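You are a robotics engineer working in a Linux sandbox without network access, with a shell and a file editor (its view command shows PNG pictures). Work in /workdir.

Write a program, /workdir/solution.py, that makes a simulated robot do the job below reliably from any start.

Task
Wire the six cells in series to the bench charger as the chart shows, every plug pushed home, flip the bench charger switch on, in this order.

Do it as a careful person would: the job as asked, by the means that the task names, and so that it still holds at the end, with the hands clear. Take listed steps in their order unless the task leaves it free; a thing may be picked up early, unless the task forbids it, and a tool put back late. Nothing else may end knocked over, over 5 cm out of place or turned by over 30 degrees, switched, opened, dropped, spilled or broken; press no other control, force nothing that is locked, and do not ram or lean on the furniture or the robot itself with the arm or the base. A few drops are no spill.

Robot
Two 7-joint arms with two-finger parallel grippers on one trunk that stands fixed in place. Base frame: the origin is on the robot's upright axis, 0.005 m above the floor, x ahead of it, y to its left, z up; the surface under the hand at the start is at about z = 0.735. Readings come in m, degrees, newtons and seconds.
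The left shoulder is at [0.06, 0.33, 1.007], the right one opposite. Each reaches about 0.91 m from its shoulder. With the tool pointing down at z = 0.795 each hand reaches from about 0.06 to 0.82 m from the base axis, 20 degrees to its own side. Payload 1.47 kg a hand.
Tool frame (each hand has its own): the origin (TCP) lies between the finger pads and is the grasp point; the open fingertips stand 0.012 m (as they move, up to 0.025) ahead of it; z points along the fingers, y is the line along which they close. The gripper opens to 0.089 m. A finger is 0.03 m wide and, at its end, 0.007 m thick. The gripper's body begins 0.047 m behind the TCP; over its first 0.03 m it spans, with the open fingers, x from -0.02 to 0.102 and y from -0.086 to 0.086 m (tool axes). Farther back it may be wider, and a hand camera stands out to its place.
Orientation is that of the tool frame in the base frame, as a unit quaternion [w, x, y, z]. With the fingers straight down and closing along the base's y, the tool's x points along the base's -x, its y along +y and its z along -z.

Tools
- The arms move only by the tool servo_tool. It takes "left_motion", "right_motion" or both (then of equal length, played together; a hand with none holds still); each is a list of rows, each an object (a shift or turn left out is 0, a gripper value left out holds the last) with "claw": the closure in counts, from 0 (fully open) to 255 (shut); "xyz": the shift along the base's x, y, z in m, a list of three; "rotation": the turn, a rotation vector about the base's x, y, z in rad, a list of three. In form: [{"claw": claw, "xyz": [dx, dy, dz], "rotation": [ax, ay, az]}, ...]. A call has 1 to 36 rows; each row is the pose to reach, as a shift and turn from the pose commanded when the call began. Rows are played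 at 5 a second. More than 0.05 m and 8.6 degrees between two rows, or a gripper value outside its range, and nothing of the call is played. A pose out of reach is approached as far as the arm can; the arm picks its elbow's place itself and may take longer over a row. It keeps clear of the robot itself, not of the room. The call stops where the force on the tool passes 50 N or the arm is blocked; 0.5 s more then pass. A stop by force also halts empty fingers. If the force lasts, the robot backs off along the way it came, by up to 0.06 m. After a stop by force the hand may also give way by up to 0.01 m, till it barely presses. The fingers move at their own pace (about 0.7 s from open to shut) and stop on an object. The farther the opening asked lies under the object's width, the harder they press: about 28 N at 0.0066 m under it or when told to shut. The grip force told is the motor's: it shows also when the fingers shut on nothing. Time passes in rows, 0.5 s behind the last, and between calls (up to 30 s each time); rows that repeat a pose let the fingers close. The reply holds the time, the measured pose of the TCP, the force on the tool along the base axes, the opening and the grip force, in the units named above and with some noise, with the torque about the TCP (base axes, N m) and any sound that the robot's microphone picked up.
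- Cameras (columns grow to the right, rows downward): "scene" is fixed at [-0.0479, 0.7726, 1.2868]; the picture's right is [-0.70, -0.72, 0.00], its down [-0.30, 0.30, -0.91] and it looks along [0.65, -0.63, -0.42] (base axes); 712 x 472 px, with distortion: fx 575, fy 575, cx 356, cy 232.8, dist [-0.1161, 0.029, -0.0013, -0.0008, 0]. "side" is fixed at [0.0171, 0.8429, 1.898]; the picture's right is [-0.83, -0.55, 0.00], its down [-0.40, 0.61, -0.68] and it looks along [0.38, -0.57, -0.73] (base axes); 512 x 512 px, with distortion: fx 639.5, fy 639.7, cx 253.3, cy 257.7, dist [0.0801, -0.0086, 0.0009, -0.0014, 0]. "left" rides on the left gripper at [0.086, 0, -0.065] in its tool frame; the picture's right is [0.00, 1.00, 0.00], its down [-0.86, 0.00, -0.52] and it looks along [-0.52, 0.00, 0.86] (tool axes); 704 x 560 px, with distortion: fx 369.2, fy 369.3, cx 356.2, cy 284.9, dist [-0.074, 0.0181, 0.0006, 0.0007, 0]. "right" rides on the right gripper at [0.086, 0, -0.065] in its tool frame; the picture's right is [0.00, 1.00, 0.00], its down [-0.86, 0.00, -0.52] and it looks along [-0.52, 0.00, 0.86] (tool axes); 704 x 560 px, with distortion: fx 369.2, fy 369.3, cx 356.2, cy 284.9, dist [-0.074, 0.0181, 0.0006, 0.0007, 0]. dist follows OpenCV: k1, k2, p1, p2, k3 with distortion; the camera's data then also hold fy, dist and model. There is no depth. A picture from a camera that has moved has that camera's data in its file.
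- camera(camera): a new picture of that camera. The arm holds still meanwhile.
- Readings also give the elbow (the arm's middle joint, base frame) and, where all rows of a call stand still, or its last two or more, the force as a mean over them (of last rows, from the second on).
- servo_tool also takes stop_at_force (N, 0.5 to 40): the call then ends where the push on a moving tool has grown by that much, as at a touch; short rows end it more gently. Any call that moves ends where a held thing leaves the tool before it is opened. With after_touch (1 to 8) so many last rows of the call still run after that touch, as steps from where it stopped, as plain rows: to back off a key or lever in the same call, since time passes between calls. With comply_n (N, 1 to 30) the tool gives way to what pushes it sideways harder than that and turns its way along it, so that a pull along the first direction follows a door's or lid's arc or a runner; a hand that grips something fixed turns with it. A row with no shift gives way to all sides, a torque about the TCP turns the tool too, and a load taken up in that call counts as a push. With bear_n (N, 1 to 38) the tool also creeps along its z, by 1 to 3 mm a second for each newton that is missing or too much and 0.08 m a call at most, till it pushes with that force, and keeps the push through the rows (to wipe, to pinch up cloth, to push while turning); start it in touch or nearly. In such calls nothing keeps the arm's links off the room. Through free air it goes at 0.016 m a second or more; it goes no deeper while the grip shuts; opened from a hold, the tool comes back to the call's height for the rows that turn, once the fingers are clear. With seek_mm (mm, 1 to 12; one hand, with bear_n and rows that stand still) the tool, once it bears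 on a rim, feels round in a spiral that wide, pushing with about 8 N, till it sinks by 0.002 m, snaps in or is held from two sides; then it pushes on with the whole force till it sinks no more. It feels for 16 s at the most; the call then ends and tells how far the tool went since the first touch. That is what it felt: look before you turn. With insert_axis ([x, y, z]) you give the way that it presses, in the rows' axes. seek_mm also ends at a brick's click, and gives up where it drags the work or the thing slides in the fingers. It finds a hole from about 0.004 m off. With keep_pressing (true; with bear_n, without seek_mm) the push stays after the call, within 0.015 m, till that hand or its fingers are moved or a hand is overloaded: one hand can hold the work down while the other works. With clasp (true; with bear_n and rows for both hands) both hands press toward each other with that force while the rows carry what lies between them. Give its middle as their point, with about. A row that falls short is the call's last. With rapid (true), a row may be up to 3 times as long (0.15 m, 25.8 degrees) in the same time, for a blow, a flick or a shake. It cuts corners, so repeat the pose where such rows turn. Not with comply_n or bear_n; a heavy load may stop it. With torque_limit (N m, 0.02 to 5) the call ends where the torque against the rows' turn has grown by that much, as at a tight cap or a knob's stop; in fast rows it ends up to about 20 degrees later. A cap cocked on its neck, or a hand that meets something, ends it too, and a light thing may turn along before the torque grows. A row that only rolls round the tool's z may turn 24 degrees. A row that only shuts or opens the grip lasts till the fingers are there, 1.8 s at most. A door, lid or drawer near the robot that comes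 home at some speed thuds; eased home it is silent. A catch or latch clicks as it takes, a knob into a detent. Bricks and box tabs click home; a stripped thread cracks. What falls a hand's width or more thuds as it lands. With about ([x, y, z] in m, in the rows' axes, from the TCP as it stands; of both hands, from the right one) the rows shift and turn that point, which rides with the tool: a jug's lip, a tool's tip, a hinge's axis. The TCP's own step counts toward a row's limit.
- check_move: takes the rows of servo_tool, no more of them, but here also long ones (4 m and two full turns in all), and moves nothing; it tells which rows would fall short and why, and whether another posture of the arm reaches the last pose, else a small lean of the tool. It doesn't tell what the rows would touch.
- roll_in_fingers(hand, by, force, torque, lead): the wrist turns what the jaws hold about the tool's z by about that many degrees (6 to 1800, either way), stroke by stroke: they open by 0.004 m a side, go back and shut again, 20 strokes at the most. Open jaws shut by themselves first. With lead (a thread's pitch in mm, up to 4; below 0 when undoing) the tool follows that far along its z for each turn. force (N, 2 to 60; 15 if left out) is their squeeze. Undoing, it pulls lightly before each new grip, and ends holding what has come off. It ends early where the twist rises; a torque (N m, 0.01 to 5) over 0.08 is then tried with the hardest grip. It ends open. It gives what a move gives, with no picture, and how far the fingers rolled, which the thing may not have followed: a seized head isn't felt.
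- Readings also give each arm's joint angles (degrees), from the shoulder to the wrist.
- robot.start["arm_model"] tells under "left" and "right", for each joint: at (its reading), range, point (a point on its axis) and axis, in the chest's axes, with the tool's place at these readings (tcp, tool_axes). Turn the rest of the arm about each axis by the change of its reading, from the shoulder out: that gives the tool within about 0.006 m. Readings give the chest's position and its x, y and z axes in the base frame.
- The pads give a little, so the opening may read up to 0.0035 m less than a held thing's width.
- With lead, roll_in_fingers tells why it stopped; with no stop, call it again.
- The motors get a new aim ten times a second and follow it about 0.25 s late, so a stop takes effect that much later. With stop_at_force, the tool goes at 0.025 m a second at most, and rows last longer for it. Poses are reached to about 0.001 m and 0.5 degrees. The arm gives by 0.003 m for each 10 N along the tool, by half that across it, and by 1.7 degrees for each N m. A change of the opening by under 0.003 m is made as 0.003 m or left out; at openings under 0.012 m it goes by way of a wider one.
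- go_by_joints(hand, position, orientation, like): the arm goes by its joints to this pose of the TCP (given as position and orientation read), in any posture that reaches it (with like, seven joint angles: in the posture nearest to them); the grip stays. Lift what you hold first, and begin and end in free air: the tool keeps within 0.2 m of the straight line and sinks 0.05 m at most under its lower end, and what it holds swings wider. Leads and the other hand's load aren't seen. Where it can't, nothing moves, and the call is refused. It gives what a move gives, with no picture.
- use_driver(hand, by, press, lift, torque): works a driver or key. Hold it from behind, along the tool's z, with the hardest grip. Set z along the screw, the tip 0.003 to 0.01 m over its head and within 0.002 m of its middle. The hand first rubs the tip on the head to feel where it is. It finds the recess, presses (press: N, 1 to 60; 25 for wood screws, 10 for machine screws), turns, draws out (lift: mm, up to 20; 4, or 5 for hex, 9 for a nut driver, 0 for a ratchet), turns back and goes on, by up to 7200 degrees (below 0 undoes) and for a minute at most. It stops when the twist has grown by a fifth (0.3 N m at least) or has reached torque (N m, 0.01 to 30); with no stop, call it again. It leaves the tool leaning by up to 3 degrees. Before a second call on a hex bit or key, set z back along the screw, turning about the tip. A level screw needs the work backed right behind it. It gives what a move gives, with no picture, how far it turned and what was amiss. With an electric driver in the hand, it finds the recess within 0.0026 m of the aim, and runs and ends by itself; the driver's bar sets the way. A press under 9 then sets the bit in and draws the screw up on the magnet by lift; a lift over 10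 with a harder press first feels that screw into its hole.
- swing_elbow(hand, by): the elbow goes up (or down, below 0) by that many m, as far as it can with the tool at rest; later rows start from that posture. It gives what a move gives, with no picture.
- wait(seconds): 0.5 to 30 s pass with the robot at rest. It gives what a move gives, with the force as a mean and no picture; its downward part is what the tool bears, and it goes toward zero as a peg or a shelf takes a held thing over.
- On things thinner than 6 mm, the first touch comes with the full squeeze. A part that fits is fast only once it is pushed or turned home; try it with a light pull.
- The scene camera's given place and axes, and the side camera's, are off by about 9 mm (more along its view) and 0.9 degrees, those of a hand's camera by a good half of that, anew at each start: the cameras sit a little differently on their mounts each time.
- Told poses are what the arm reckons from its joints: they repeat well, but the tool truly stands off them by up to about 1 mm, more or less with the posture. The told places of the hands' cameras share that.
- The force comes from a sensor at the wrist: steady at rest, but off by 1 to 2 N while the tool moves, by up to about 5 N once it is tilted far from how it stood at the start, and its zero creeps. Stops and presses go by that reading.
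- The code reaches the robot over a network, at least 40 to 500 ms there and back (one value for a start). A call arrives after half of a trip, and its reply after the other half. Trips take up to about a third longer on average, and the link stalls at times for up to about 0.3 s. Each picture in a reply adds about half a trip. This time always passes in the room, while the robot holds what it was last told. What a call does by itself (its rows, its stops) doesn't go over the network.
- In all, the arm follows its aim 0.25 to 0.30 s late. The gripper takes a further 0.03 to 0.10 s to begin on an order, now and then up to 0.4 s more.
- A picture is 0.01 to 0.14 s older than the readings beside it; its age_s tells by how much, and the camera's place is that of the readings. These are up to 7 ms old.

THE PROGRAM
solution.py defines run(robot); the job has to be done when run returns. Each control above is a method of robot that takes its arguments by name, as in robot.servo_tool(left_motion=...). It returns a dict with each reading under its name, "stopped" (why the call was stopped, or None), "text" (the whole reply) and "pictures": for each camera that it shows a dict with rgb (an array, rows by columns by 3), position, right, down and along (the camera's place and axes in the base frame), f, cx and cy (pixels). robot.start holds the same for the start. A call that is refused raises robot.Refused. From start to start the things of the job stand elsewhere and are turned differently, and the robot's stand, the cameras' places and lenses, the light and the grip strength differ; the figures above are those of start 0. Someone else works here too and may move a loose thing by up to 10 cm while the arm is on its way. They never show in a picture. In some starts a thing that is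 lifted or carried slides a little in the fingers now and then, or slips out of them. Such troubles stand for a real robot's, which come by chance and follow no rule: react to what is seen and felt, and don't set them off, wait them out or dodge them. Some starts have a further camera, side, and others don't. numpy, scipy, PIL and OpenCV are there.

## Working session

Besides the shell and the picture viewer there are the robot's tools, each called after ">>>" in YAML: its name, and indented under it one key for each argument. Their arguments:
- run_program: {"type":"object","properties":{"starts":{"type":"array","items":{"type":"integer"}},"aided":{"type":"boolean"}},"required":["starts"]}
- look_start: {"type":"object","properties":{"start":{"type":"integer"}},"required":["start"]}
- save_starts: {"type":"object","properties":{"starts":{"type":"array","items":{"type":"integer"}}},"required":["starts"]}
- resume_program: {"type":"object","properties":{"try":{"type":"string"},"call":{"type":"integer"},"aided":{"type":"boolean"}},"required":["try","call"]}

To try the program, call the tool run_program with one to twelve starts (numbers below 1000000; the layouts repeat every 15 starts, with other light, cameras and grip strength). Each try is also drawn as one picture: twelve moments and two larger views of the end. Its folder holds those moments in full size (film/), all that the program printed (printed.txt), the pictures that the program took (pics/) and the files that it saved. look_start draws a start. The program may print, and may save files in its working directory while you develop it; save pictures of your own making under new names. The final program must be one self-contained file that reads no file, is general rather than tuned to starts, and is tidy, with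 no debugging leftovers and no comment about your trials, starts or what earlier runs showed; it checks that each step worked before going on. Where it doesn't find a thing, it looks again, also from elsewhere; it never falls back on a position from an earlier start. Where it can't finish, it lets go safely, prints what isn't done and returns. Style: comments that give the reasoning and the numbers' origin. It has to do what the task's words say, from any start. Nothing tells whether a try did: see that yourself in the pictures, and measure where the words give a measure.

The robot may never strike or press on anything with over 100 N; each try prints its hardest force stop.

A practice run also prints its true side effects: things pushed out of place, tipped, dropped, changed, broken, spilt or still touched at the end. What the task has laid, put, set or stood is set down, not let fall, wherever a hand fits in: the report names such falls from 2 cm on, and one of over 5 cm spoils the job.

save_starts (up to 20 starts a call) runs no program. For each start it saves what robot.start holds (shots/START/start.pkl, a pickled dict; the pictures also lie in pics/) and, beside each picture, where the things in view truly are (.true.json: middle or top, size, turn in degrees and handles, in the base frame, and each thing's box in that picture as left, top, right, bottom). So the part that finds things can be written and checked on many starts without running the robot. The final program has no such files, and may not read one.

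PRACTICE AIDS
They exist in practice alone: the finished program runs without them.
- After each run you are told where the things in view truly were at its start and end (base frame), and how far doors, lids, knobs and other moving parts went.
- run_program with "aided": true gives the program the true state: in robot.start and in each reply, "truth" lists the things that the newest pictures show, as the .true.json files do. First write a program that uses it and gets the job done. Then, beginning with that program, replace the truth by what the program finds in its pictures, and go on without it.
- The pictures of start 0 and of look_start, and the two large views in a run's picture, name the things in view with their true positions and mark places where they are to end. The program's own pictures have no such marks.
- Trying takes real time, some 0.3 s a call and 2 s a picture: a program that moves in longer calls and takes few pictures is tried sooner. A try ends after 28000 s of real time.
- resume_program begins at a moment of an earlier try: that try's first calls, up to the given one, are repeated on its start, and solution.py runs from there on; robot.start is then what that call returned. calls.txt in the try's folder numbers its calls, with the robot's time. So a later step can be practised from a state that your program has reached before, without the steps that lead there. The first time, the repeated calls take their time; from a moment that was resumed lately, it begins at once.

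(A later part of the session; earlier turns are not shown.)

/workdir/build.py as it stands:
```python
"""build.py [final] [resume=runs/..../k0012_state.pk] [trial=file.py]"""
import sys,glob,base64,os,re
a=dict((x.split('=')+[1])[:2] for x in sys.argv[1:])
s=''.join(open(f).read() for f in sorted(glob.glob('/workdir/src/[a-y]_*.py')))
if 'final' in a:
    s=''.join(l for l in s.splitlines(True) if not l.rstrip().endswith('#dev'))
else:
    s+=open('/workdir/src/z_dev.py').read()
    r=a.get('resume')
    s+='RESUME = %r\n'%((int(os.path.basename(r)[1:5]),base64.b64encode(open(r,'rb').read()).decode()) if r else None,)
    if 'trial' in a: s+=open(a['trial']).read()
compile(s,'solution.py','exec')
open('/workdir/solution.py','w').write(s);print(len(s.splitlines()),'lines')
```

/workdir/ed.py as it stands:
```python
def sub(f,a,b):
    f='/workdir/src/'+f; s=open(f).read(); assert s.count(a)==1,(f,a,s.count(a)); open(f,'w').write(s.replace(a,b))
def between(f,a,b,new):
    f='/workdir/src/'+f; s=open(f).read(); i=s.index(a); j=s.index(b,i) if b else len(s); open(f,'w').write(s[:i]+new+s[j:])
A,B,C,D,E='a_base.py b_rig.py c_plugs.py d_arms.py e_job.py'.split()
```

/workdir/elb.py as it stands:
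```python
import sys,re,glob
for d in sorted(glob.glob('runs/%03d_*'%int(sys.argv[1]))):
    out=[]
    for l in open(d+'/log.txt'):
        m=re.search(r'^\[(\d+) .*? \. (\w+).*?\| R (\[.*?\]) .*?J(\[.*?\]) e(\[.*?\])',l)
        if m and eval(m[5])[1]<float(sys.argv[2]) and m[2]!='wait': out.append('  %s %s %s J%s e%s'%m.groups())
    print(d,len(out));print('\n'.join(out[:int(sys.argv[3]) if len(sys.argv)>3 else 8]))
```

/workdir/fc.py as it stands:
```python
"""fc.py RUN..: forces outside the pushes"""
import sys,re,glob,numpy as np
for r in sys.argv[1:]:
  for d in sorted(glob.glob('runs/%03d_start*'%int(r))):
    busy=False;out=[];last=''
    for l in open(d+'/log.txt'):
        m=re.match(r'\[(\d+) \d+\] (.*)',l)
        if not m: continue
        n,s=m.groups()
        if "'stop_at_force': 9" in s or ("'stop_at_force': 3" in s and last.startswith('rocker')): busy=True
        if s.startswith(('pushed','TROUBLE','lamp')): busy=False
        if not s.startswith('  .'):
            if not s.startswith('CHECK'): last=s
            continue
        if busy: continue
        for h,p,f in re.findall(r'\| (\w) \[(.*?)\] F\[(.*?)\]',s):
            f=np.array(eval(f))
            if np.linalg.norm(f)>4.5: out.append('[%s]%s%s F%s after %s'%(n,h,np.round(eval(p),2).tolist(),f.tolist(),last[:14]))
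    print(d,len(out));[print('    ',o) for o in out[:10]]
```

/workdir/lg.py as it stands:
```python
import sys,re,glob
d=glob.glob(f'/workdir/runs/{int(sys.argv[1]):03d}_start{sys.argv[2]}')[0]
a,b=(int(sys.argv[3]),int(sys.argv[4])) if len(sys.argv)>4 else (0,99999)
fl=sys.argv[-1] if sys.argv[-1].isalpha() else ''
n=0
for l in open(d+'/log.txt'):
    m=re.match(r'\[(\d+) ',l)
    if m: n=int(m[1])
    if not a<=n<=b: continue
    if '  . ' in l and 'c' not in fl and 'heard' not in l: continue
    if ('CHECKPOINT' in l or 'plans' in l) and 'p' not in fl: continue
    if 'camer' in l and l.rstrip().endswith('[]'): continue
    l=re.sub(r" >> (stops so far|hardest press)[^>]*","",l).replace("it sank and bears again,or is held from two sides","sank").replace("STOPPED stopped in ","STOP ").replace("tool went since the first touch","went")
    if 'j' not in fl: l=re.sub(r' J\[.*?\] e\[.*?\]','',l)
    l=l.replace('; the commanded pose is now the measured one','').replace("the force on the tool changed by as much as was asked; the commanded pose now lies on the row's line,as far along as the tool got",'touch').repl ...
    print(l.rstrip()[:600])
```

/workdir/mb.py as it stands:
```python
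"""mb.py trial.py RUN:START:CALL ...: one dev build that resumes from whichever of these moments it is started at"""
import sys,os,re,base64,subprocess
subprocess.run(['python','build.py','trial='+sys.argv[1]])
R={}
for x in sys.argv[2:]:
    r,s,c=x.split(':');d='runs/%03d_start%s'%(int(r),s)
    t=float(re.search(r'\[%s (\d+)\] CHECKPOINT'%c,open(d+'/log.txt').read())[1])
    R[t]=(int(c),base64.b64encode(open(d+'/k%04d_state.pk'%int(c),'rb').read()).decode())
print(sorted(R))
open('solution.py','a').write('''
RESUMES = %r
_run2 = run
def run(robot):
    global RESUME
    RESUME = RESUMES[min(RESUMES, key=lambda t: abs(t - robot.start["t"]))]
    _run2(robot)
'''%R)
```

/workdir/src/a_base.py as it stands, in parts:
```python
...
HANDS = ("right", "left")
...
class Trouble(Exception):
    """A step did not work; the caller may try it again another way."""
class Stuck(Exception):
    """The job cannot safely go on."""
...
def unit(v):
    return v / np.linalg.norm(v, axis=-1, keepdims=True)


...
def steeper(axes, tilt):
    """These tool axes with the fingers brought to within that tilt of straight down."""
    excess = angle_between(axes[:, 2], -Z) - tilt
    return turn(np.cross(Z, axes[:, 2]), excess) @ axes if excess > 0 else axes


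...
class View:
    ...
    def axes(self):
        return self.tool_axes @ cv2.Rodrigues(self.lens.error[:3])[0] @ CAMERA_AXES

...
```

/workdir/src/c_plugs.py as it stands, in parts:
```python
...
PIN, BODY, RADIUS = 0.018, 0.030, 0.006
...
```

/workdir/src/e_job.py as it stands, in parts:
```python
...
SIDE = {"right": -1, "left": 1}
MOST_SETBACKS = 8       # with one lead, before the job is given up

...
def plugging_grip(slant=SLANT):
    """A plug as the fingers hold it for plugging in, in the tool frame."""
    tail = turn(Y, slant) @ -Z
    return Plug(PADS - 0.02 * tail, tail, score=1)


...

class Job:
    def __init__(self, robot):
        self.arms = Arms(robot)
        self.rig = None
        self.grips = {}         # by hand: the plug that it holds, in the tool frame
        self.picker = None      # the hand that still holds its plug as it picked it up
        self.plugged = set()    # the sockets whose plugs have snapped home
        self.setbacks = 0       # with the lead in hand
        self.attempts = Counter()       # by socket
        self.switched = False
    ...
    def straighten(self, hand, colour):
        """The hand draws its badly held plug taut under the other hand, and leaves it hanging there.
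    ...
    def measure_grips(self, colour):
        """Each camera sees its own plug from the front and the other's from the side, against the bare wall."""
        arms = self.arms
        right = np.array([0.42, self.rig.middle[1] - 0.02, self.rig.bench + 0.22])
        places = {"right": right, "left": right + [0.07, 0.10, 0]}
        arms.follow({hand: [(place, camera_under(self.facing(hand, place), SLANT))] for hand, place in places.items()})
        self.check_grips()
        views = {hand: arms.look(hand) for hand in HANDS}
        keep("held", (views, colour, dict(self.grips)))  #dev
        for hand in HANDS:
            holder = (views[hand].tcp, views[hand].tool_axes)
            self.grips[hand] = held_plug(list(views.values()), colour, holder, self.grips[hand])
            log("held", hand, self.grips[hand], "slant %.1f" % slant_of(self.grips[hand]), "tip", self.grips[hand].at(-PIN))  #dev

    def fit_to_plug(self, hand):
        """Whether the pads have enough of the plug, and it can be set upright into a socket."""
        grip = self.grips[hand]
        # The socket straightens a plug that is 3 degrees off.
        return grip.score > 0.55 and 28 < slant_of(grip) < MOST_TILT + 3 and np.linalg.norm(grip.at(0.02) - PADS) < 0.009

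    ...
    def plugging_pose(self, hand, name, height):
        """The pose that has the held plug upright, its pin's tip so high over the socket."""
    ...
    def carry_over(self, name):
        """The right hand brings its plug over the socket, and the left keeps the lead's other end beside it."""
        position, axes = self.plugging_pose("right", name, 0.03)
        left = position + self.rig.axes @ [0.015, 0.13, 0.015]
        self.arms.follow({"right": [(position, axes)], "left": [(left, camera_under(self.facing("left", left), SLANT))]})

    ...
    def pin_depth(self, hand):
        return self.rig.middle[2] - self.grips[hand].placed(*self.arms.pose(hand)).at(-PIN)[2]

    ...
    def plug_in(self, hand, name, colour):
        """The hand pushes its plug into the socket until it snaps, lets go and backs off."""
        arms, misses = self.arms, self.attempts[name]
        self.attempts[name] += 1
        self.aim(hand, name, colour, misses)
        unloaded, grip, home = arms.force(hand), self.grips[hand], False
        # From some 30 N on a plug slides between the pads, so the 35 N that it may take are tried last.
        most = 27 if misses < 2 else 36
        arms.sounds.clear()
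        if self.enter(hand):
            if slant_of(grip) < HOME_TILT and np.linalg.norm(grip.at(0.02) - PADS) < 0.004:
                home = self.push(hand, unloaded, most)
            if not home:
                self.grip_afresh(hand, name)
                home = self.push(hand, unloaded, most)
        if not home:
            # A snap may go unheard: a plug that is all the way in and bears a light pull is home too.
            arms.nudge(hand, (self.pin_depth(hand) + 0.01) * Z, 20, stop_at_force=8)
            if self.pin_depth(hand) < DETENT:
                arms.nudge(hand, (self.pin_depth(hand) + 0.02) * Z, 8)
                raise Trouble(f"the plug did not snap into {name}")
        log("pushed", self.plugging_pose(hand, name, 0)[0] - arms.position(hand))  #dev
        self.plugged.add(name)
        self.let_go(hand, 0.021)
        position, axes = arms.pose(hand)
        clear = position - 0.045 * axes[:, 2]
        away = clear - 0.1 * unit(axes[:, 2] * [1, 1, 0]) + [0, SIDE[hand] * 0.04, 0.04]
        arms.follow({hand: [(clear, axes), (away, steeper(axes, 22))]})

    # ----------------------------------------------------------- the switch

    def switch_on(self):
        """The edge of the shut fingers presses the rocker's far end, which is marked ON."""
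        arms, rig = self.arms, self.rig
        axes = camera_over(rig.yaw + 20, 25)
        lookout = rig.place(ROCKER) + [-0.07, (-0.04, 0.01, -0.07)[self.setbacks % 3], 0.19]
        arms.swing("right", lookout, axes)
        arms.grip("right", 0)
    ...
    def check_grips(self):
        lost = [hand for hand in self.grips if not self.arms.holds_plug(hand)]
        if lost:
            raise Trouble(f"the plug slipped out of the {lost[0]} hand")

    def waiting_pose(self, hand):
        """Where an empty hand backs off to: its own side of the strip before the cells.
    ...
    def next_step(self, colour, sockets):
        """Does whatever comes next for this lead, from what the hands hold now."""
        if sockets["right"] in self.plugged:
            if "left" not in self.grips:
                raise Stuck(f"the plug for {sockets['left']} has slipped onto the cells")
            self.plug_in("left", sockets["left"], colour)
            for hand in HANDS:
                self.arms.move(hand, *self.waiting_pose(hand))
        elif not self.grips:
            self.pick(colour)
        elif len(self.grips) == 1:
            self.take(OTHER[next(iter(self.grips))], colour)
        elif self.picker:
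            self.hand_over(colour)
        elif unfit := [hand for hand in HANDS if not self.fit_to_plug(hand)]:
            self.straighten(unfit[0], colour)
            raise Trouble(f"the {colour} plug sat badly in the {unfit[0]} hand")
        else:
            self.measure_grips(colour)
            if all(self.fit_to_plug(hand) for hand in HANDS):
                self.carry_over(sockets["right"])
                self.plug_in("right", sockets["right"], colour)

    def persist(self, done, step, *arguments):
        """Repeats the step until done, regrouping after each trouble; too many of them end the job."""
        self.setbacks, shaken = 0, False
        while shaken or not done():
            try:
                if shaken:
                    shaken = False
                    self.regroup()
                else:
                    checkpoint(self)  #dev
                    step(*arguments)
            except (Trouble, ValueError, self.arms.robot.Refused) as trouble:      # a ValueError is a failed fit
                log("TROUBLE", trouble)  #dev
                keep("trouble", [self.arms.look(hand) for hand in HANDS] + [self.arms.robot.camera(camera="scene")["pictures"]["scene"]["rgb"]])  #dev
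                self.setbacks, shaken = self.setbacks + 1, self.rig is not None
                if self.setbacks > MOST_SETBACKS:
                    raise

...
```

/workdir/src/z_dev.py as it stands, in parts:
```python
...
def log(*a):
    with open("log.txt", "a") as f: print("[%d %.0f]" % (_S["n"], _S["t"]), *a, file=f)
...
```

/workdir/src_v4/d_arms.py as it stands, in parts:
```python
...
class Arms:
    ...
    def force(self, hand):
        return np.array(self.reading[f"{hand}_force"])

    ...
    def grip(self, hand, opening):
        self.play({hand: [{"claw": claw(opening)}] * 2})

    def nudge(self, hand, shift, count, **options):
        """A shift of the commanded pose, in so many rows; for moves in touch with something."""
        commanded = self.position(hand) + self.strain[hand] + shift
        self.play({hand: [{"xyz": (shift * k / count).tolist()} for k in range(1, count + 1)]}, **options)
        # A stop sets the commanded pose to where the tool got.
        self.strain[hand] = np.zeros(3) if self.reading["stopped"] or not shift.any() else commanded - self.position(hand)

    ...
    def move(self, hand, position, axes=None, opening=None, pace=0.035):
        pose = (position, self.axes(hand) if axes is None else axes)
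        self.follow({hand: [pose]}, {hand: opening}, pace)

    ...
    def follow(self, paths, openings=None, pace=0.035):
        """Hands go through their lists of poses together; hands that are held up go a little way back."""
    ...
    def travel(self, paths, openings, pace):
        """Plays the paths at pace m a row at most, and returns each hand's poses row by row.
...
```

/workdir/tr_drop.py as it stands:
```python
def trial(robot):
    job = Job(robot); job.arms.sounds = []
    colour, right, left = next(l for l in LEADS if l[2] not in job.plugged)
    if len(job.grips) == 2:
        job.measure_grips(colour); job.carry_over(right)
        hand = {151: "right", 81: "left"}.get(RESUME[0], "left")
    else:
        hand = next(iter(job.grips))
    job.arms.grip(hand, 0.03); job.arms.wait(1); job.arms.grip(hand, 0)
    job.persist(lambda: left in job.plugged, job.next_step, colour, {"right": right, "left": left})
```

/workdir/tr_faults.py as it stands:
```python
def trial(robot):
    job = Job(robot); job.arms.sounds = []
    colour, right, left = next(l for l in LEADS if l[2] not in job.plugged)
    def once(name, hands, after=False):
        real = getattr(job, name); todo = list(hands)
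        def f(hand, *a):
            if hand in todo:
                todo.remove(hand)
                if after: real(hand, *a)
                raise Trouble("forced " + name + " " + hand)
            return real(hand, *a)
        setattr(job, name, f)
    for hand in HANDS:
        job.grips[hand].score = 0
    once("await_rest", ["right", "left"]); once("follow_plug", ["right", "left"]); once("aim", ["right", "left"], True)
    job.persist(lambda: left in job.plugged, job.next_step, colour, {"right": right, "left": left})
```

>>> resume_program:
  try: "021_start122"
  call: 306

```text
start 122: the program ran to its end; ended at 511 s after 1 calls; force stops 0; side effects: st black a is still touched; st black b is still touched; picture: runs/034_start122/film.png
truly, at the start (base frame, m): blue lead middle [0.64, 0.281, 0.746]; blue plug middle [0.556, 0.286, 0.749], turned -79.0 degrees; blue plug middle [0.563, 0.245, 0.749], turned -79.0 degrees; blue lead middle [0.568, 0.355, 0.746]; blue plug middle [0.497, 0.4, 0.749], turned -108.0 degrees; blue plug middle [0.484, 0.36, 0.749], turned -108.0 degrees; blue lead middle [0.742, 0.384, 0.746]; blue plug middle [0.693, 0.434, 0.749], turned -126.0 degrees; blue plug middle [0.669, 0.4, 0.749], turned -126.0 degrees; blue lead middle [0.811, 0.221, 0.746]; blue plug middle [0.747, 0.277, 0.749], turned -116.0 degrees; blue plug middle [0.728, 0.239, 0.749], turned -116.0 degrees; blue lead middle [0.856, 0.378, 0.746]; blue plug middle [0.772, 0.372, 0.749], turned -71.0 degrees; blue plug middle [0.785, 0.332, 0.749], turned -72.0 degrees; red lead middle [0.669, -0.264, 0.745]
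truly, at the end (base frame, m): blue lead middle [0.73, 0.095, 0.887]; blue plug middle [0.7, 0.125, 0.85], turned 109.0 degrees; blue plug middle [0.694, 0.078, 0.85], turned -28.0 degrees; blue lead middle [0.681, 0.017, 0.931]; blue plug middle [0.685, -0.011, 0.85], turned 50.0 degrees; blue plug middle [0.69, 0.036, 0.85], turned 85.0 degrees; blue lead middle [0.742, 0.384, 0.746]; blue plug middle [0.693, 0.434, 0.749], turned -126.0 degrees; blue plug middle [0.669, 0.4, 0.749], turned -126.0 degrees; blue lead middle [0.811, 0.221, 0.746]; blue plug middle [0.747, 0.277, 0.749], turned -116.0 degrees; blue plug middle [0.728, 0.239, 0.749], turned -116.0 degrees; blue lead middle [0.856, 0.378, 0.746]; blue plug middle [0.772, 0.372, 0.749], turned -71.0 degrees; blue plug middle [0.785, 0.332, 0.749], turned -72.0 degrees; red lead middle [0.734, -0.102, 0.876]
AttributeError: Can't get local object 'trial.<locals>.once.<locals>.f'
calls 307 sim 510.7 real 505
```

```bash
cd /workdir && sed -i 's/setattr(job, name, f)/setattr(Job, name, staticmethod(f))/' tr_faults.py && python mb.py tr_faults.py 21:122:157 21:122:306
```

```text
1531 lines
[259.0, 509.0]
```

>>> resume_program:
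  try: "021_start122"
  call: 306

```text
start 122: the program ran to its end; ended at 752 s after 175 calls; force stops 0; side effects: none; picture: runs/035_start122/film.png
truly, at the start (base frame, m): blue lead middle [0.64, 0.281, 0.746]; blue plug middle [0.556, 0.286, 0.749], turned -79.0 degrees; blue plug middle [0.563, 0.245, 0.749], turned -79.0 degrees; blue lead middle [0.568, 0.355, 0.746]; blue plug middle [0.497, 0.4, 0.749], turned -108.0 degrees; blue plug middle [0.484, 0.36, 0.749], turned -108.0 degrees; blue lead middle [0.742, 0.384, 0.746]; blue plug middle [0.693, 0.434, 0.749], turned -126.0 degrees; blue plug middle [0.669, 0.4, 0.749], turned -126.0 degrees; blue lead middle [0.811, 0.221, 0.746]; blue plug middle [0.747, 0.277, 0.749], turned -116.0 degrees; blue plug middle [0.728, 0.239, 0.749], turned -116.0 degrees; blue lead middle [0.856, 0.378, 0.746]; blue plug middle [0.772, 0.372, 0.749], turned -71.0 degrees; blue plug middle [0.785, 0.332, 0.749], turned -72.0 degrees; red lead middle [0.669, -0.264, 0.745]
truly, at the end (base frame, m): blue lead middle [0.73, 0.095, 0.887]; blue plug middle [0.7, 0.125, 0.85], turned 109.0 degrees; blue plug middle [0.694, 0.078, 0.85], turned -28.0 degrees; blue lead middle [0.681, 0.017, 0.931]; blue plug middle [0.685, -0.011, 0.85], turned 50.0 degrees; blue plug middle [0.69, 0.036, 0.85], turned 85.0 degrees; blue lead middle [0.742, 0.384, 0.746]; blue plug middle [0.693, 0.434, 0.749], turned -126.0 degrees; blue plug middle [0.669, 0.4, 0.749], turned -126.0 degrees; blue lead middle [0.811, 0.221, 0.746]; blue plug middle [0.747, 0.277, 0.749], turned -116.0 degrees; blue plug middle [0.728, 0.239, 0.749], turned -116.0 degrees; blue lead middle [0.856, 0.378, 0.746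]; blue plug middle [0.772, 0.372, 0.749], turned -71.0 degrees; blue plug middle [0.785, 0.332, 0.749], turned -72.0 degrees; red lead middle [0.731, -0.101, 0.87]
calls 481 sim 752.4 real 461
```

>>> resume_program:
  try: "021_start122"
  call: 157

```text
start 122: the program ran to its end; ended at 470 s after 154 calls; force stops 0; side effects: st link2 b is still touched; picture: runs/036_start122/film.png
truly, at the start (base frame, m): blue lead middle [0.64, 0.281, 0.746]; blue plug middle [0.556, 0.286, 0.749], turned -79.0 degrees; blue plug middle [0.563, 0.245, 0.749], turned -79.0 degrees; blue lead middle [0.568, 0.355, 0.746]; blue plug middle [0.497, 0.4, 0.749], turned -108.0 degrees; blue plug middle [0.484, 0.36, 0.749], turned -108.0 degrees; blue lead middle [0.742, 0.384, 0.746]; blue plug middle [0.693, 0.434, 0.749], turned -126.0 degrees; blue plug middle [0.669, 0.4, 0.749], turned -126.0 degrees; blue lead middle [0.811, 0.221, 0.746]; blue plug middle [0.747, 0.277, 0.749], turned -116.0 degrees; blue plug middle [0.728, 0.239, 0.749], turned -116.0 degrees; blue lead middle [0.856, 0.378, 0.746]; blue plug middle [0.772, 0.372, 0.749], turned -71.0 degrees; blue plug middle [0.785, 0.332, 0.749], turned -72.0 degrees; red lead middle [0.669, -0.264, 0.745]
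truly, at the end (base frame, m): blue lead middle [0.64, 0.281, 0.746]; blue plug middle [0.556, 0.286, 0.749], turned -79.0 degrees; blue plug middle [0.563, 0.245, 0.749], turned -79.0 degrees; blue lead middle [0.724, 0.004, 0.901]; blue plug middle [0.685, -0.011, 0.85], turned 121.0 degrees; blue plug middle [0.69, 0.036, 0.872], turned 18.0 degrees; blue lead middle [0.742, 0.384, 0.746]; blue plug middle [0.693, 0.434, 0.749], turned -126.0 degrees; blue plug middle [0.669, 0.4, 0.749], turned -126.0 degrees; blue lead middle [0.811, 0.221, 0.746]; blue plug middle [0.747, 0.277, 0.749], turned -116.0 degrees; blue plug middle [0.728, 0.239, 0.749], turned -116.0 degrees; blue lead middle [0.856, 0.378, 0.746]; blue plug middle [0.772, 0.372, 0.749], turned -71.0 degrees; blue plug middle [0.785, 0.332, 0.749], turned -72.0 degrees; red lead middle [0.734, -0.102, 0.876]
<run_path>.Trouble: forced aim left
calls 311 sim 469.4 real 361
```

```bash
cd /workdir && for r in 35 36; do python sm.py $r | grep -v sought; python elb.py $r -0.385; python fc.py $r; done
```

```text
== runs/035_start122
 taut328
   !![312] TROUBLE the black plug sat badly in the right hand
   !![322] TROUBLE forced await_rest right
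    [339]lean11@-35 s0.91
   !![341] TROUBLE forced follow_plug right
    [358]lean11@-37 s0.81 b11/0.8 b9/0.9 b3/0.8 taut323
   !![371] TROUBLE the black plug sat badly in the left hand
   !![381] TROUBLE forced await_rest left
    [398]lean31@20 s0.91
   !![400] TROUBLE forced follow_plug left
    [417]lean29@39 s1.00 b0/1.0 R46 s0.87 L37 s0.83 ag(1.2,-1.1 s0.97) [427]c-(0.4)
   !![428] TROUBLE forced aim right
    R46 s0.84 L37 s0.90 ag(0.2,-0.2 s0.97) [439]c-(0.6) in7
   !![445] NOTE afresh 0.006809425195982599
    -0 8 15 12* 17*>19(-0.0,-0.2) ag(-0.1,-0.0 s0.79) [455]6-(0.5)
   !![458] TROUBLE forced aim left
    ag(-0.3,0.2 s0.87) [468]6-(0.1) in2
    1 8 13 17 16* 20*>19(0.5,-1.2)
runs/035_start122 0

runs/035_start122 0
== runs/036_start122
 taut213
   !![163] TROUBLE the blue plug sat badly in the right hand
   !![173] TROUBLE forced await_rest right
    [190]lean19@-82 s1.00
   !![192] TROUBLE forced follow_plug right
    [211]lean19@-33 s0.94 b1/1.0
   !![217] TROUBLE a move of the right and left hand fell short (out of reach)
    taut216
   !![226] TROUBLE the blue plug sat badly in the left hand
   !![236] TROUBLE forced await_rest left
    [253]lean21@26 s0.83
   !![255] TROUBLE forced follow_plug left
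    [272]lean21@25 s0.96 b0/1.0 R47 s0.90 L37 s0.93 ag(1.3,-1.4 s0.93) [282]1-(0.6)
   !![284] TROUBLE forced aim right
    R43 s0.90 L37 s0.81 ag(0.6,-0.2 s1.00) [295]1-(0.3) in10 3 8 11 10* 14*>18(-0.3,0.0) ag(1.8,-1.2 s1.00) [307]2+(0.6)
   !![308] TROUBLE forced aim left
   !![311] Traceback (most recent call last):
   
runs/036_start122 0

runs/036_start122 0
```

```bash
cd /workdir && python lg.py 36 120 211 226 cj 2>/dev/null | cut -c1-420; python lg.py 36 122 213 226 cj | cut -c1-520; python lg.py 21 122 402 411 cj | cut -c1-520
```

```text
[213 344]   . servo  2s | R [0.4215,0.0582,0.979] F[0.0,-0.1,0.2] op 0.0405/0 J[56,-3,-4,127,-39,37,-109] e[0.08,-0.3,1.3]
[214 344] hanging Plug([0.4383 0.0653 0.9418], [ 0.037 -0.205  0.978], 0.92) guess [0.4294 0.0615 0.9593]
[214 344] between Plug([0.4247 0.0627 0.9455], [ 0.305 -0.175  0.936], 0.96) moved [ 0.     -0.0014  0.0001]
[215 346]   . servo  2s | R [0.4214,0.0582,0.9789] F[-0.1,-0.1,0.1] op 0.0119/28 J[56,-3,-4,127,-39,37,-109] e[0.08,-0.3,1.3]
[216 347]   . servo  3s | R [0.4175,0.0551,1.0125] F[0.0,-0.4,-0.1] op 0.0119/28 J[57,-3,-4,119,-23,49,-119] e[0.08,-0.3,1.3] | L [0.4246,0.0981,1.1377] F[-0.3,-0.1,0.0] op 0.0116/28 J[9,-13,19,104,8,84,138] e[0.04,0.32,1.3] >> right hand out of reach,approached as far as the arm can: row 3 (row 3: the arm would meet the other arm; short by 0.012 m and 4.0 degrees)
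[217 349]   . servo  4s | R [0.421,0.0577,0.9786] F[0.1,-0.4,0.1] op 0.0119/28 J[56,-3,-3,127,-38,37,-109] e[0.08,-0.3,1.3] | L [0.4272,0.0844,1.1849] F[0.3,-0.1,-0.7] op 0.0116/28 J[13,4,26,75,-6,108,147] e[0.12,0.29,1.3]
[217 349] TROUBLE a move of the right and left hand fell short (out of reach)
[221 351]   . wait {'seconds': 0.5} 1s | R [0.421,0.0579,0.9789] F[0.1,-0.3,0.1] op 0.0119/28 J[56,-3,-3,127,-38,37,-109] e[0.08,-0.3,1.3] | L [0.4272,0.0846,1.1847] F[0.4,0.0,-0.4] op 0.0116/28 J[13,4,26,75,-6,108,147] e[0.12,0.29,1.3]
[222 354]   . servo  7s | R [0.4015,0.0801,1.1351] F[-0.1,-0.2,-0.3] op 0.0119/28 J[55,18,-11,65,10,100,-120] e[0.15,-0.22,1.27] | L [0.4301,0.0873,0.9434] F[-1.2,0.0,0.7] op 0.0116/28 J[24,-18,5,150,65,27,90] e[0.02,0.34,1.3]
[223 360]   . servo {'stop_at_force': 3} 11s | L [0.4346,0.0871,0.9073] F[-1.3,-0.2,3.0] op 0.0116/28 J[26,-12,4,150,76,24,78] e[0.05,0.33,1.31] STOP row 25 (left hand): touch
[223 360] taut 0.21632181364342498
[224 362]   . servo  4s | L [0.4344,0.0808,0.952] F[-1.1,0.0,0.5] op 0.0116/28 J[23,-18,6,149,63,27,92] e[0.02,0.34,1.3]
[225 363]   . servo  2s | L [0.4344,0.0808,0.9519] F[-1.2,0.1,0.5] op 0.0496/0 J[23,-18,6,149,63,27,92] e[0.02,0.34,1.3]
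[226 365]   . servo  3s | L [0.405,0.1431,0.9516] F[-1.3,-0.2,0.6] op 0.0496/0 J[18,-30,1,158,58,34,90] e[-0.03,0.36,1.29]
[226 365] TROUBLE the blue plug sat badly in the left hand
[402 667] hanging Plug([0.4263 0.0137 0.989 ], [0.196 0.07  0.978], 0.84) guess [0.4233 0.0286 1.0069]
[402 667] between Plug([0.4224 0.0252 0.9902], [0.154 0.124 0.98 ], 1.00) moved [ 0.0015 -0.0016 -0.002 ]
[403 669]   . servo  7s | L [0.4201,0.0422,1.0255] F[-6.8,12.2,3.2] op 0.0119/28 J[19,-24,10,145,68,37,90] e[-0.01,0.35,1.3]
[404 672]   . servo  10s | R [0.4139,0.0501,0.9656] F[-0.3,-0.3,-0.1] op 0.0116/28 J[60,-5,-7,133,-54,32,-96] e[0.08,-0.31,1.3] | L [0.4891,0.1364,0.9603] F[-1.3,-0.3,0.0] op 0.0119/28 J[9,-13,9,142,52,34,98] e[0.04,0.32,1.3]
[405 674]   . servo  5s | R [0.4191,0.0426,0.9872] F[-0.2,-0.6,-0.4] op 0.0116/28 J[61,-6,-9,129,-37,38,-113] e[0.08,-0.31,1.3] | L [0.4797,0.1272,0.9728] F[-1.3,-0.3,0.2] op 0.0119/28 J[10,-16,8,143,57,34,94] e[0.03,0.33,1.3]
[405 674] TROUBLE a move of the right and left hand fell short (out of reach)
[409 675]   . wait {'seconds': 0.5} 1s | R [0.4191,0.0426,0.9872] F[-0.2,-0.4,-0.3] op 0.0116/28 J[61,-6,-9,129,-37,38,-113] e[0.08,-0.31,1.3] | L [0.4797,0.1272,0.9728] F[-1.3,-0.3,0.0] op 0.0119/28 J[10,-16,8,143,57,34,94] e[0.03,0.33,1.3]
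[410 677]   . servo  4s | R [0.4192,0.042,0.9647] F[-0.5,0.1,-0.2] op 0.0116/28 J[59,-5,-7,133,-53,32,-97] e[0.08,-0.31,1.3] | L [0.4901,0.1421,0.9642] F[-1.3,-0.4,0.3] op 0.0119/28 J[10,-14,7,142,56,34,93] e[0.04,0.33,1.3]
```

```bash
cd /workdir && cp -r src src_v5 && python - <<'EOF'
from ed import *
sub(E,'MOST_SETBACKS = 8 ','MOST_SETBACKS = 12')
between(E,'        elif unfit :=','    def persist(','''        else:
            self.measure_grips(colour)
            for hand in HANDS:
                if not self.fit_to_plug(hand):
                    self.straighten(hand, colour)
                    raise Trouble(f"the {colour} plug sat badly in the {hand} hand")
            self.carry_over(sockets["right"])
            self.plug_in("right", sockets["right"], colour)

''')
sub(E,'''        places = {"right": right, "left": right + [0.07, 0.10, 0]}
''','''        # After a setback the hands keep farther apart, in case the arms were in each other's way.
        places = {"right": right, "left": right + [0.07, 0.10 + 0.01 * (self.setbacks % 3), 0]}
''')
between(E,'        if sockets["right"] in self.plugged:','        elif not self.grips:','''        if sockets["right"] in self.plugged and "left" in self.grips:
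            self.plug_in("left", sockets["left"], colour)
            for hand in HANDS:
                self.arms.move(hand, *self.waiting_pose(hand))
        elif sockets["right"] in self.plugged:
            self.unplug("right", sockets["right"])
''')
between(E,'''        position, axes = arms.pose(hand)
        clear = position - 0.045''','    # ----------------------------------------------------------- the switch','''        arms.follow({hand: way_out(hand, *arms.pose(hand))})

    def unplug(self, hand, name):
        """A lead whose other plug has fallen onto the cells is pulled out again, so that it hangs free."""
        arms = self.arms
        self.grips[hand] = plugging_grip()
        pose = self.plugging_pose(hand, name, -PIN)
        clear, away = way_out(hand, *pose)
        arms.follow({hand: [away, clear]}, {hand: 0.024})
        arms.move(hand, *pose, pace=0.01)
        unloaded = arms.force(hand)
        arms.grip(hand, 0)
        self.check_grips()
        arms.nudge(hand, 0.024 * Z, 16, stop_at_force=36)
        log("unplugged", self.pin_depth(hand), arms.force(hand) - unloaded)  #dev
        # A plug that has come out weighs next to nothing; else it is stuck, or the cell hangs on it.
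        if (unloaded - arms.force(hand))[2] > 3:
            arms.travel({hand: [pose]}, {}, 0.003)
            raise Stuck(f"the plug in {name} does not come out")
        self.check_grips()
        self.plugged.remove(name)

''')
sub(E,'''class Job:
''','''def way_out(hand, position, axes):
    """The poses by which open fingers leave a standing plug: along themselves, then off to their side."""
    clear = position - 0.045 * axes[:, 2]
    away = clear - 0.1 * unit(axes[:, 2] * [1, 1, 0]) + [0, SIDE[hand] * 0.04, 0.04]
    return [(clear, axes), (away, steeper(axes, 22))]


class Job:
''')
EOF
python mb.py tr_drop.py 21:122:172 21:122:97 21:122:505
```

```text
1550 lines
[158.0, 282.0, 829.0]
```

>>> resume_program:
  try: "021_start122"
  call: 172

```text
start 122: the program ran to its end; ended at 388 s after 65 calls; force stops 0; side effects: none; picture: runs/037_start122/film.png
truly, at the start (base frame, m): blue lead middle [0.64, 0.281, 0.746]; blue plug middle [0.556, 0.286, 0.749], turned -79.0 degrees; blue plug middle [0.563, 0.245, 0.749], turned -79.0 degrees; blue lead middle [0.568, 0.355, 0.746]; blue plug middle [0.497, 0.4, 0.749], turned -108.0 degrees; blue plug middle [0.484, 0.36, 0.749], turned -108.0 degrees; blue lead middle [0.742, 0.384, 0.746]; blue plug middle [0.693, 0.434, 0.749], turned -126.0 degrees; blue plug middle [0.669, 0.4, 0.749], turned -126.0 degrees; blue lead middle [0.811, 0.221, 0.746]; blue plug middle [0.747, 0.277, 0.749], turned -116.0 degrees; blue plug middle [0.728, 0.239, 0.749], turned -116.0 degrees; blue lead middle [0.856, 0.378, 0.746]; blue plug middle [0.772, 0.372, 0.749], turned -71.0 degrees; blue plug middle [0.785, 0.332, 0.749], turned -72.0 degrees; red lead middle [0.669, -0.264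, 0.745]
truly, at the end (base frame, m): blue lead middle [0.64, 0.281, 0.746]; blue plug middle [0.556, 0.286, 0.749], turned -79.0 degrees; blue plug middle [0.563, 0.245, 0.749], turned -79.0 degrees; blue lead middle [0.68, 0.017, 0.931]; blue plug middle [0.684, -0.011, 0.85], turned 52.0 degrees; blue plug middle [0.69, 0.036, 0.85], turned 81.0 degrees; blue lead middle [0.742, 0.384, 0.746]; blue plug middle [0.693, 0.434, 0.749], turned -126.0 degrees; blue plug middle [0.669, 0.4, 0.749], turned -126.0 degrees; blue lead middle [0.811, 0.221, 0.746]; blue plug middle [0.747, 0.277, 0.749], turned -116.0 degrees; blue plug middle [0.728, 0.239, 0.749], turned -116.0 degrees; blue lead middle [0.856, 0.378, 0.746]; blue plug middle [0.772, 0.372, 0.749], turned -71.0 degrees; blue plug middle [0.785, 0.332, 0.749], turned -72.0 degrees; red lead middle [0.734, -0.101, 0.876]
calls 237 sim 387.8 real 212
```

```bash
cd /workdir && python sm.py 37 | grep -v sought; python lg.py 37 122 172 200 cj | cut -c1-250; python fc.py 37
```

```text
== runs/037_start122
   !![177] TROUBLE the plug slipped out of the left hand
    [201]lean17@36 s0.98 b0/1.0 R44 s0.88 L38 s0.90 ag(0.2,-0.3 s1.00) [211]1-(1.1) in9 3 9 9* 13* 16*>18(-0.4,0.1) ag(0.1,0.2 s0.91) [223]2+(0.7) in7 6 12 17 19 19* 23*>19(-0.1,-0.3)
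[173 284]   . wait {'seconds': 0.5} 1s | R [0.5453,-0.0437,0.9498] F[0.3,0.1,-0.1] op 0.0207/0 J[41,8,-7,117,-19,40,-130] e[0.13,-0.28,1.29] | L [0.7016,0.1167,0.9382] F[-0.9,-0.3,0.4] op 0.0116/28 J[8,26,5,97,45,38,100] e[0.24,0.3,1.25]
[174 285]   . servo  2s | L [0.7016,0.1167,0.9382] F[-1.1,0.3,0.8] op 0.0296/0 J[8,26,5,97,45,38,100] e[0.24,0.3,1.25]
[175 286]   . wait {'seconds': 1} 1s | R [0.5453,-0.0437,0.9499] F[0.3,-0.1,0.0] op 0.0207/0 J[41,8,-7,117,-19,40,-130] e[0.13,-0.28,1.29] | L [0.7016,0.1167,0.9382] F[-1.1,-0.1,0.9] op 0.0296/0 J[8,26,5,97,45,38,100] e[0.24,0.3,1.25]
[176 288]   . servo  1s | L [0.7016,0.1167,0.9382] F[-1.0,0.0,0.8] op 0.0000/23 J[8,26,5,97,45,38,100] e[0.24,0.3,1.25]
[177 290]   . servo  2s | L [0.6842,0.0453,0.9206] F[-0.9,0.2,0.8] op 0.0000/22 J[13,28,9,99,49,29,100] e[0.24,0.28,1.24]
[177 290] TROUBLE the plug slipped out of the left hand
[181 292]   . wait {'seconds': 0.5} 1s | R [0.5453,-0.0437,0.9499] F[0.2,0.0,0.0] op 0.0207/0 J[41,8,-7,117,-19,40,-130] e[0.13,-0.28,1.29] | L [0.6843,0.0456,0.9206] F[-0.8,0.1,0.7] op 0.0000/22 J[13,28,9,99,49,29,100] e[0.24,0.28,1.24]
[182 293]   . servo  1s | R [0.5453,-0.0437,0.9499] F[0.1,-0.2,0.0] op 0.0394/0 J[41,8,-7,117,-19,40,-130] e[0.13,-0.28,1.29]
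[183 295]   . servo  1s | R [0.5266,-0.0422,0.996] F[0.1,-0.1,0.3] op 0.0394/0 J[42,2,-6,115,-18,46,-130] e[0.11,-0.29,1.3]
[184 297]   . servo  2s | R [0.5002,-0.2009,1.0439] F[0.2,-0.2,0.0] op 0.0394/0 J[34,-13,-15,121,-9,61,-154] e[0.05,-0.35,1.3]
[185 299]   . servo  1s | L [0.6844,0.0458,0.9194] F[-1.0,0.1,1.0] op 0.0401/0 J[13,28,9,99,49,29,100] e[0.24,0.28,1.24]
[186 300]   . servo  1s | L [0.6674,0.0744,0.9575] F[-1.2,-0.3,0.9] op 0.0401/0 J[11,20,8,104,49,33,101] e[0.21,0.3,1.26]
[187 303]   . servo  2s | L [0.5,0.1998,1.0435] F[-0.2,0.0,0.1] op 0.0401/0 J[11,-11,1,118,10,64,129] e[0.06,0.33,1.3]
[188 306]   . servo  2s | R [0.6458,-0.0086,0.9081] F[0.0,-0.1,-0.1] op 0.0235/0 J[48,26,-18,106,-41,22,-108] e[0.19,-0.21,1.25]
[189 309]   . servo  2s | R [0.6748,-0.0106,0.8742] F[-0.4,-0.1,0.0] op 0.0235/0 J[44,34,-17,100,-40,19,-110] e[0.22,-0.2,1.22]
[190 310]   . servo  2s | R [0.6748,-0.0107,0.8743] F[-0.4,-0.2,0.2] op 0.0119/28 J[44,34,-17,100,-40,19,-110] e[0.22,-0.2,1.22]
[191 314]   . servo {'stop_at_force': 36} 9s | R [0.6744,-0.0108,0.8981] F[-0.3,-0.4,-0.2] op 0.0119/28 J[43,31,-16,100,-39,22,-112] e[0.21,-0.21,1.23] >> heard: pop
[191 314] unplugged -0.00646636284426827 [ 0.1 -0.3 -0.2]
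[192 319]   . servo  11s | R [0.4067,0.0575,1.1285] F[0.1,-0.1,-0.2] op 0.0116/28 J[43,19,5,65,2,104,-152] e[0.16,-0.23,1.27]
[193 321]   . go_by  3s | L [0.4137,0.1781,0.9674] F[-0.2,-0.7,0.8] op 0.0401/0 J[9,-26,-2,150,48,52,81] e[-0.02,0.34,1.29]
[194 322]   . servo  1s | L [0.4138,0.1779,0.9676] F[-0.5,-0.5,0.8] op 0.0884/0 J[9,-26,-2,150,48,52,81] e[-0.02,0.34,1.29]
[195 322] hanging Plug([0.4253 0.0726 0.9173], [0.3   0.074 0.951], 0.90) guess [0.44   0.07   0.9338]
[196 324]   . wait {'seconds': 0.5} 2s | R [0.4068,0.0575,1.1281] F[0.1,-0.4,0.1] op 0.0116/28 J[43,19,5,65,2,104,-152] e[0.16,-0.23,1.27] | L [0.4138,0.178,0.9676] F[-0.2,-0.5,1.0] op 0.0884/0 J[9,-26,-2,150,48,52,81] e[-0.02,0.34,1.29]
[197 324] hanging Plug([0.4253 0.0726 0.9173], [0.3   0.074 0.951], 0.91) guess [0.44   0.07   0.9338]
[198 327]   . servo  4s | L [0.4326,0.1336,0.9504] F[0.1,-0.6,1.2] op 0.0704/0 J[13,-11,-2,139,47,57,70] e[0.05,0.33,1.3]
[199 327] hanging Plug([0.423  0.0806 0.9195], [ 0.208 -0.009  0.978], 0.88) guess [0.4298 0.0737 0.9316]
[200 330]   . servo  3s | L [0.3995,0.1354,0.9533] F[-0.7,-0.4,0.7] op 0.0704/0 J[13,-30,8,157,57,36,94] e[-0.04,0.35,1.29]
runs/037_start122 0
```

View /workdir/runs/037_start122/film.png

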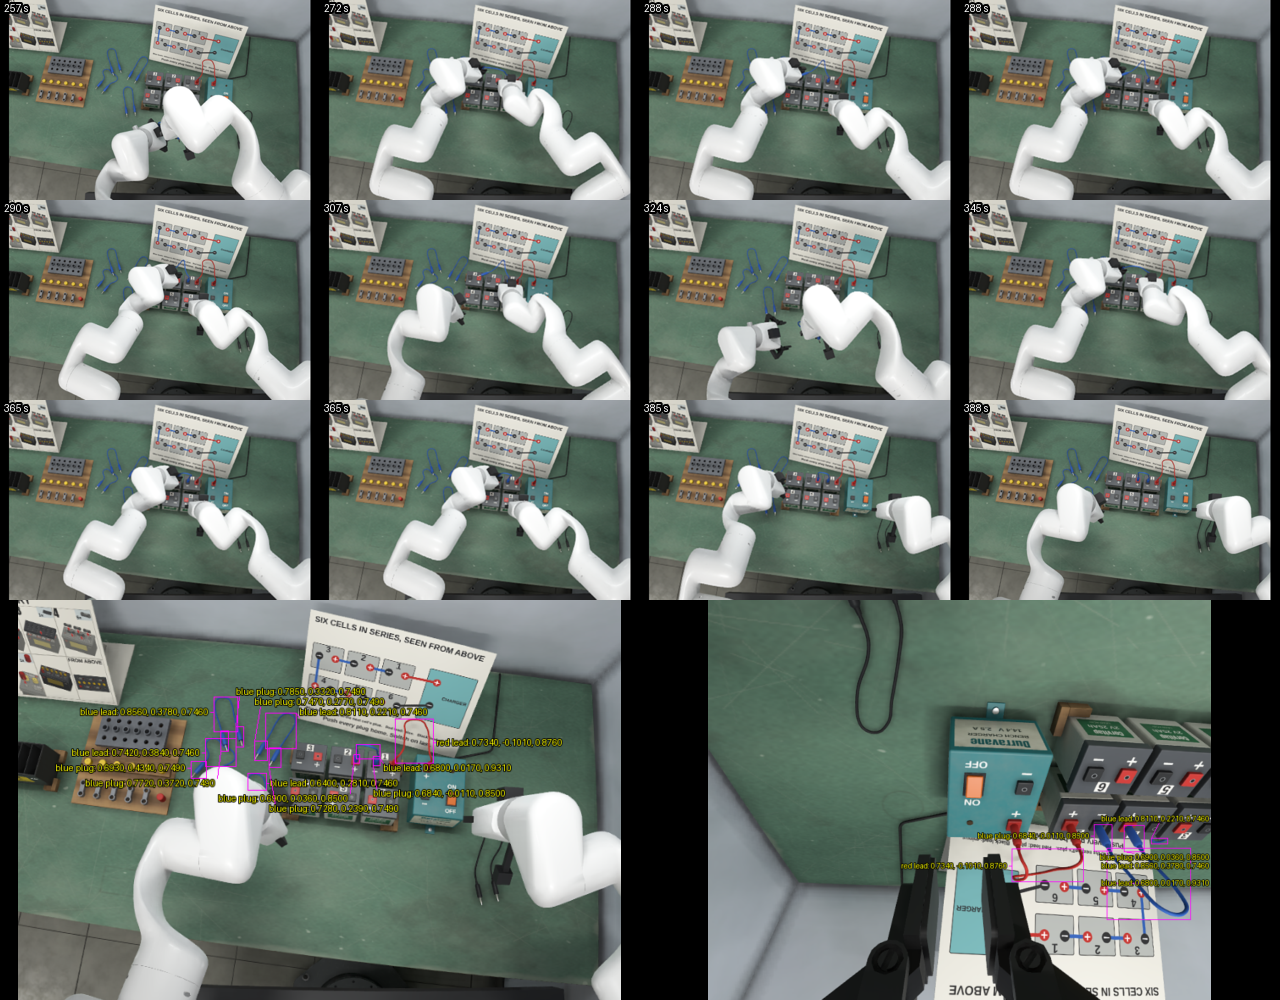

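>>> resume_program:
  try: "021_start122"
  call: 97

```text
start 122: the program ran to its end; ended at 268 s after 67 calls; force stops 0; side effects: none; picture: runs/038_start122/film.png
truly, at the start (base frame, m): blue lead middle [0.64, 0.281, 0.746]; blue plug middle [0.556, 0.286, 0.749], turned -79.0 degrees; blue plug middle [0.563, 0.245, 0.749], turned -79.0 degrees; blue lead middle [0.568, 0.355, 0.746]; blue plug middle [0.497, 0.4, 0.749], turned -108.0 degrees; blue plug middle [0.484, 0.36, 0.749], turned -108.0 degrees; blue lead middle [0.742, 0.384, 0.746]; blue plug middle [0.693, 0.434, 0.749], turned -126.0 degrees; blue plug middle [0.669, 0.4, 0.749], turned -126.0 degrees; blue lead middle [0.811, 0.221, 0.746]; blue plug middle [0.747, 0.277, 0.749], turned -116.0 degrees; blue plug middle [0.728, 0.239, 0.749], turned -116.0 degrees; blue lead middle [0.856, 0.378, 0.746]; blue plug middle [0.772, 0.372, 0.749], turned -71.0 degrees; blue plug middle [0.785, 0.332, 0.749], turned -72.0 degrees; red lead middle [0.669, -0.264, 0.745]
truly, at the end (base frame, m): blue lead middle [0.64, 0.281, 0.746]; blue plug middle [0.556, 0.286, 0.749], turned -79.0 degrees; blue plug middle [0.563, 0.245, 0.749], turned -79.0 degrees; blue lead middle [0.568, 0.355, 0.746]; blue plug middle [0.497, 0.4, 0.749], turned -108.0 degrees; blue plug middle [0.484, 0.36, 0.749], turned -108.0 degrees; blue lead middle [0.742, 0.384, 0.746]; blue plug middle [0.693, 0.434, 0.749], turned -126.0 degrees; blue plug middle [0.669, 0.4, 0.749], turned -126.0 degrees; blue lead middle [0.811, 0.221, 0.746]; blue plug middle [0.747, 0.277, 0.749], turned -116.0 degrees; blue plug middle [0.728, 0.239, 0.749], turned -116.0 degrees; blue lead middle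 [0.856, 0.378, 0.746]; blue plug middle [0.772, 0.372, 0.749], turned -71.0 degrees; blue plug middle [0.785, 0.332, 0.749], turned -72.0 degrees; red lead middle [0.708, -0.1, 0.852]
calls 164 sim 268.1 real 390
```

>>> resume_program:
  try: "021_start122"
  call: 505

```text
start 122: the program ran to its end; ended at 869 s after 20 calls; force stops 0; side effects: st link4 b is still touched; st link3 is still touched; picture: runs/039_start122/film.png
truly, at the start (base frame, m): blue lead middle [0.64, 0.281, 0.746]; blue plug middle [0.556, 0.286, 0.749], turned -79.0 degrees; blue plug middle [0.563, 0.245, 0.749], turned -79.0 degrees; blue lead middle [0.568, 0.355, 0.746]; blue plug middle [0.497, 0.4, 0.749], turned -108.0 degrees; blue plug middle [0.484, 0.36, 0.749], turned -108.0 degrees; blue lead middle [0.742, 0.384, 0.746]; blue plug middle [0.693, 0.434, 0.749], turned -126.0 degrees; blue plug middle [0.669, 0.4, 0.749], turned -126.0 degrees; blue lead middle [0.811, 0.221, 0.746]; blue plug middle [0.747, 0.277, 0.749], turned -116.0 degrees; blue plug middle [0.728, 0.239, 0.749], turned -116.0 degrees; blue lead middle [0.856, 0.378, 0.746]; blue plug middle [0.772, 0.372, 0.749], turned -71.0 degrees; blue plug middle [0.785, 0.332, 0.749], turned -72.0 degrees; red lead middle [0.669, -0.264, 0.745]
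truly, at the end (base frame, m): blue lead middle [0.73, 0.095, 0.887]; blue plug middle [0.7, 0.125, 0.85], turned 109.0 degrees; blue plug middle [0.694, 0.078, 0.85], turned -28.0 degrees; blue lead middle [0.681, 0.017, 0.931]; blue plug middle [0.685, -0.011, 0.85], turned 50.0 degrees; blue plug middle [0.69, 0.036, 0.85], turned 85.0 degrees; blue lead middle [0.595, 0.016, 0.907]; blue plug middle [0.595, -0.002, 0.85], turned 84.0 degrees; blue plug middle [0.604, 0.046, 0.851], turned 172.0 degrees; blue lead middle [0.642, 0.148, 0.863]; blue plug middle [0.635, 0.203, 0.774], turned 146.0 degrees; blue plug middle [0.606, 0.089, 0.853], turned -25.0 degrees; blue lead middle [0.856, 0.38, 0.746]; blue plug middle [0.769, 0.387, 0.749], turned -80.0 degrees; blue plug middle [0.785, 0.332, 0.749], turned -72.0 degrees; red lead middle [0.733, -0.101, 0.873]
<run_path>.Stuck: the plug in 5+ does not come out
calls 525 sim 869.4 real 657
```

```bash
cd /workdir && for r in 38 39; do python sm.py $r | grep -v sought; grep unplugged runs/0${r}_*/log.txt; python fc.py $r; python elb.py $r -0.4; done; python build.py final; awk 'length>120 {print FNR": "$0}' solution.py; python -m pyflakes solution.py 2>&1 | head
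```

```text
== runs/038_start122
   !![102] TROUBLE the plug slipped out of the left hand
    [126]lean46@29 s0.94 b0/1.0 R39 s0.88 L37 s0.84 ag(1.1,-1.0 s0.96) [136]c+(0.4) in9 3 9 8* 12* 17*>19(-0.8,0.2) ag(-0.1,-0.1 s0.91) [148]1+(0.9) in3
    0 7 12 15 19 17* 21*>19(0.2,-0.6)
[116 190] unplugged -0.0065293711792688836 [ 0.2  0.  -0.2]
runs/038_start122 0
runs/038_start122 0

== runs/039_start122
   ![507] >> heard: thud
   !![510] TROUBLE the plug slipped out of the left hand
   !![525] Traceback (most recent call last):
   
[524 866] unplugged -0.006247827013704854 [  0.6   0.1 -15.5]
runs/039_start122 2
     [524]R[0.59, 0.09, 0.9] F[-0.4, -0.1, -15.4] after TROUBLE the pl
     [525]R[0.59, 0.09, 0.88] F[-0.7, 0.1, -11.7] after unplugged -0.0
runs/039_start122 0

1447 lines
672:         self.strain[hand] = np.zeros(3) if self.reading["stopped"] or not shift.any() else commanded - self.position(hand)
736:                 "go_by_joints", hand=hand, position=[float(c) for c in position], like=self.posture(hand, position, axes).tolist(),
937:             plans = [(*self.plan_pick(hand, plug, view), plug) for plug in self.plugs_on_bench(view, colour, (x + 0.04, y), 0.3)]
1165:         return grip.score > 0.55 and 28 < slant_of(grip) < MOST_TILT + 3 and np.linalg.norm(grip.at(0.02) - PADS) < 0.009
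1182:         self.arms.follow({"right": [(position, axes)], "left": [(left, camera_under(self.facing("left", left), SLANT))]})
1318:             if arms.heard("click") or (arms.force("right") - unloaded)[2] > 36 or arms.position("right")[2] < position[2] - 0.01:
1363:             axes = camera_over(-SIDE[hand] * 70, 30) if hand == self.picker else camera_under(self.facing(hand, spot), 30)
python3.13: No module named pyflakes
```

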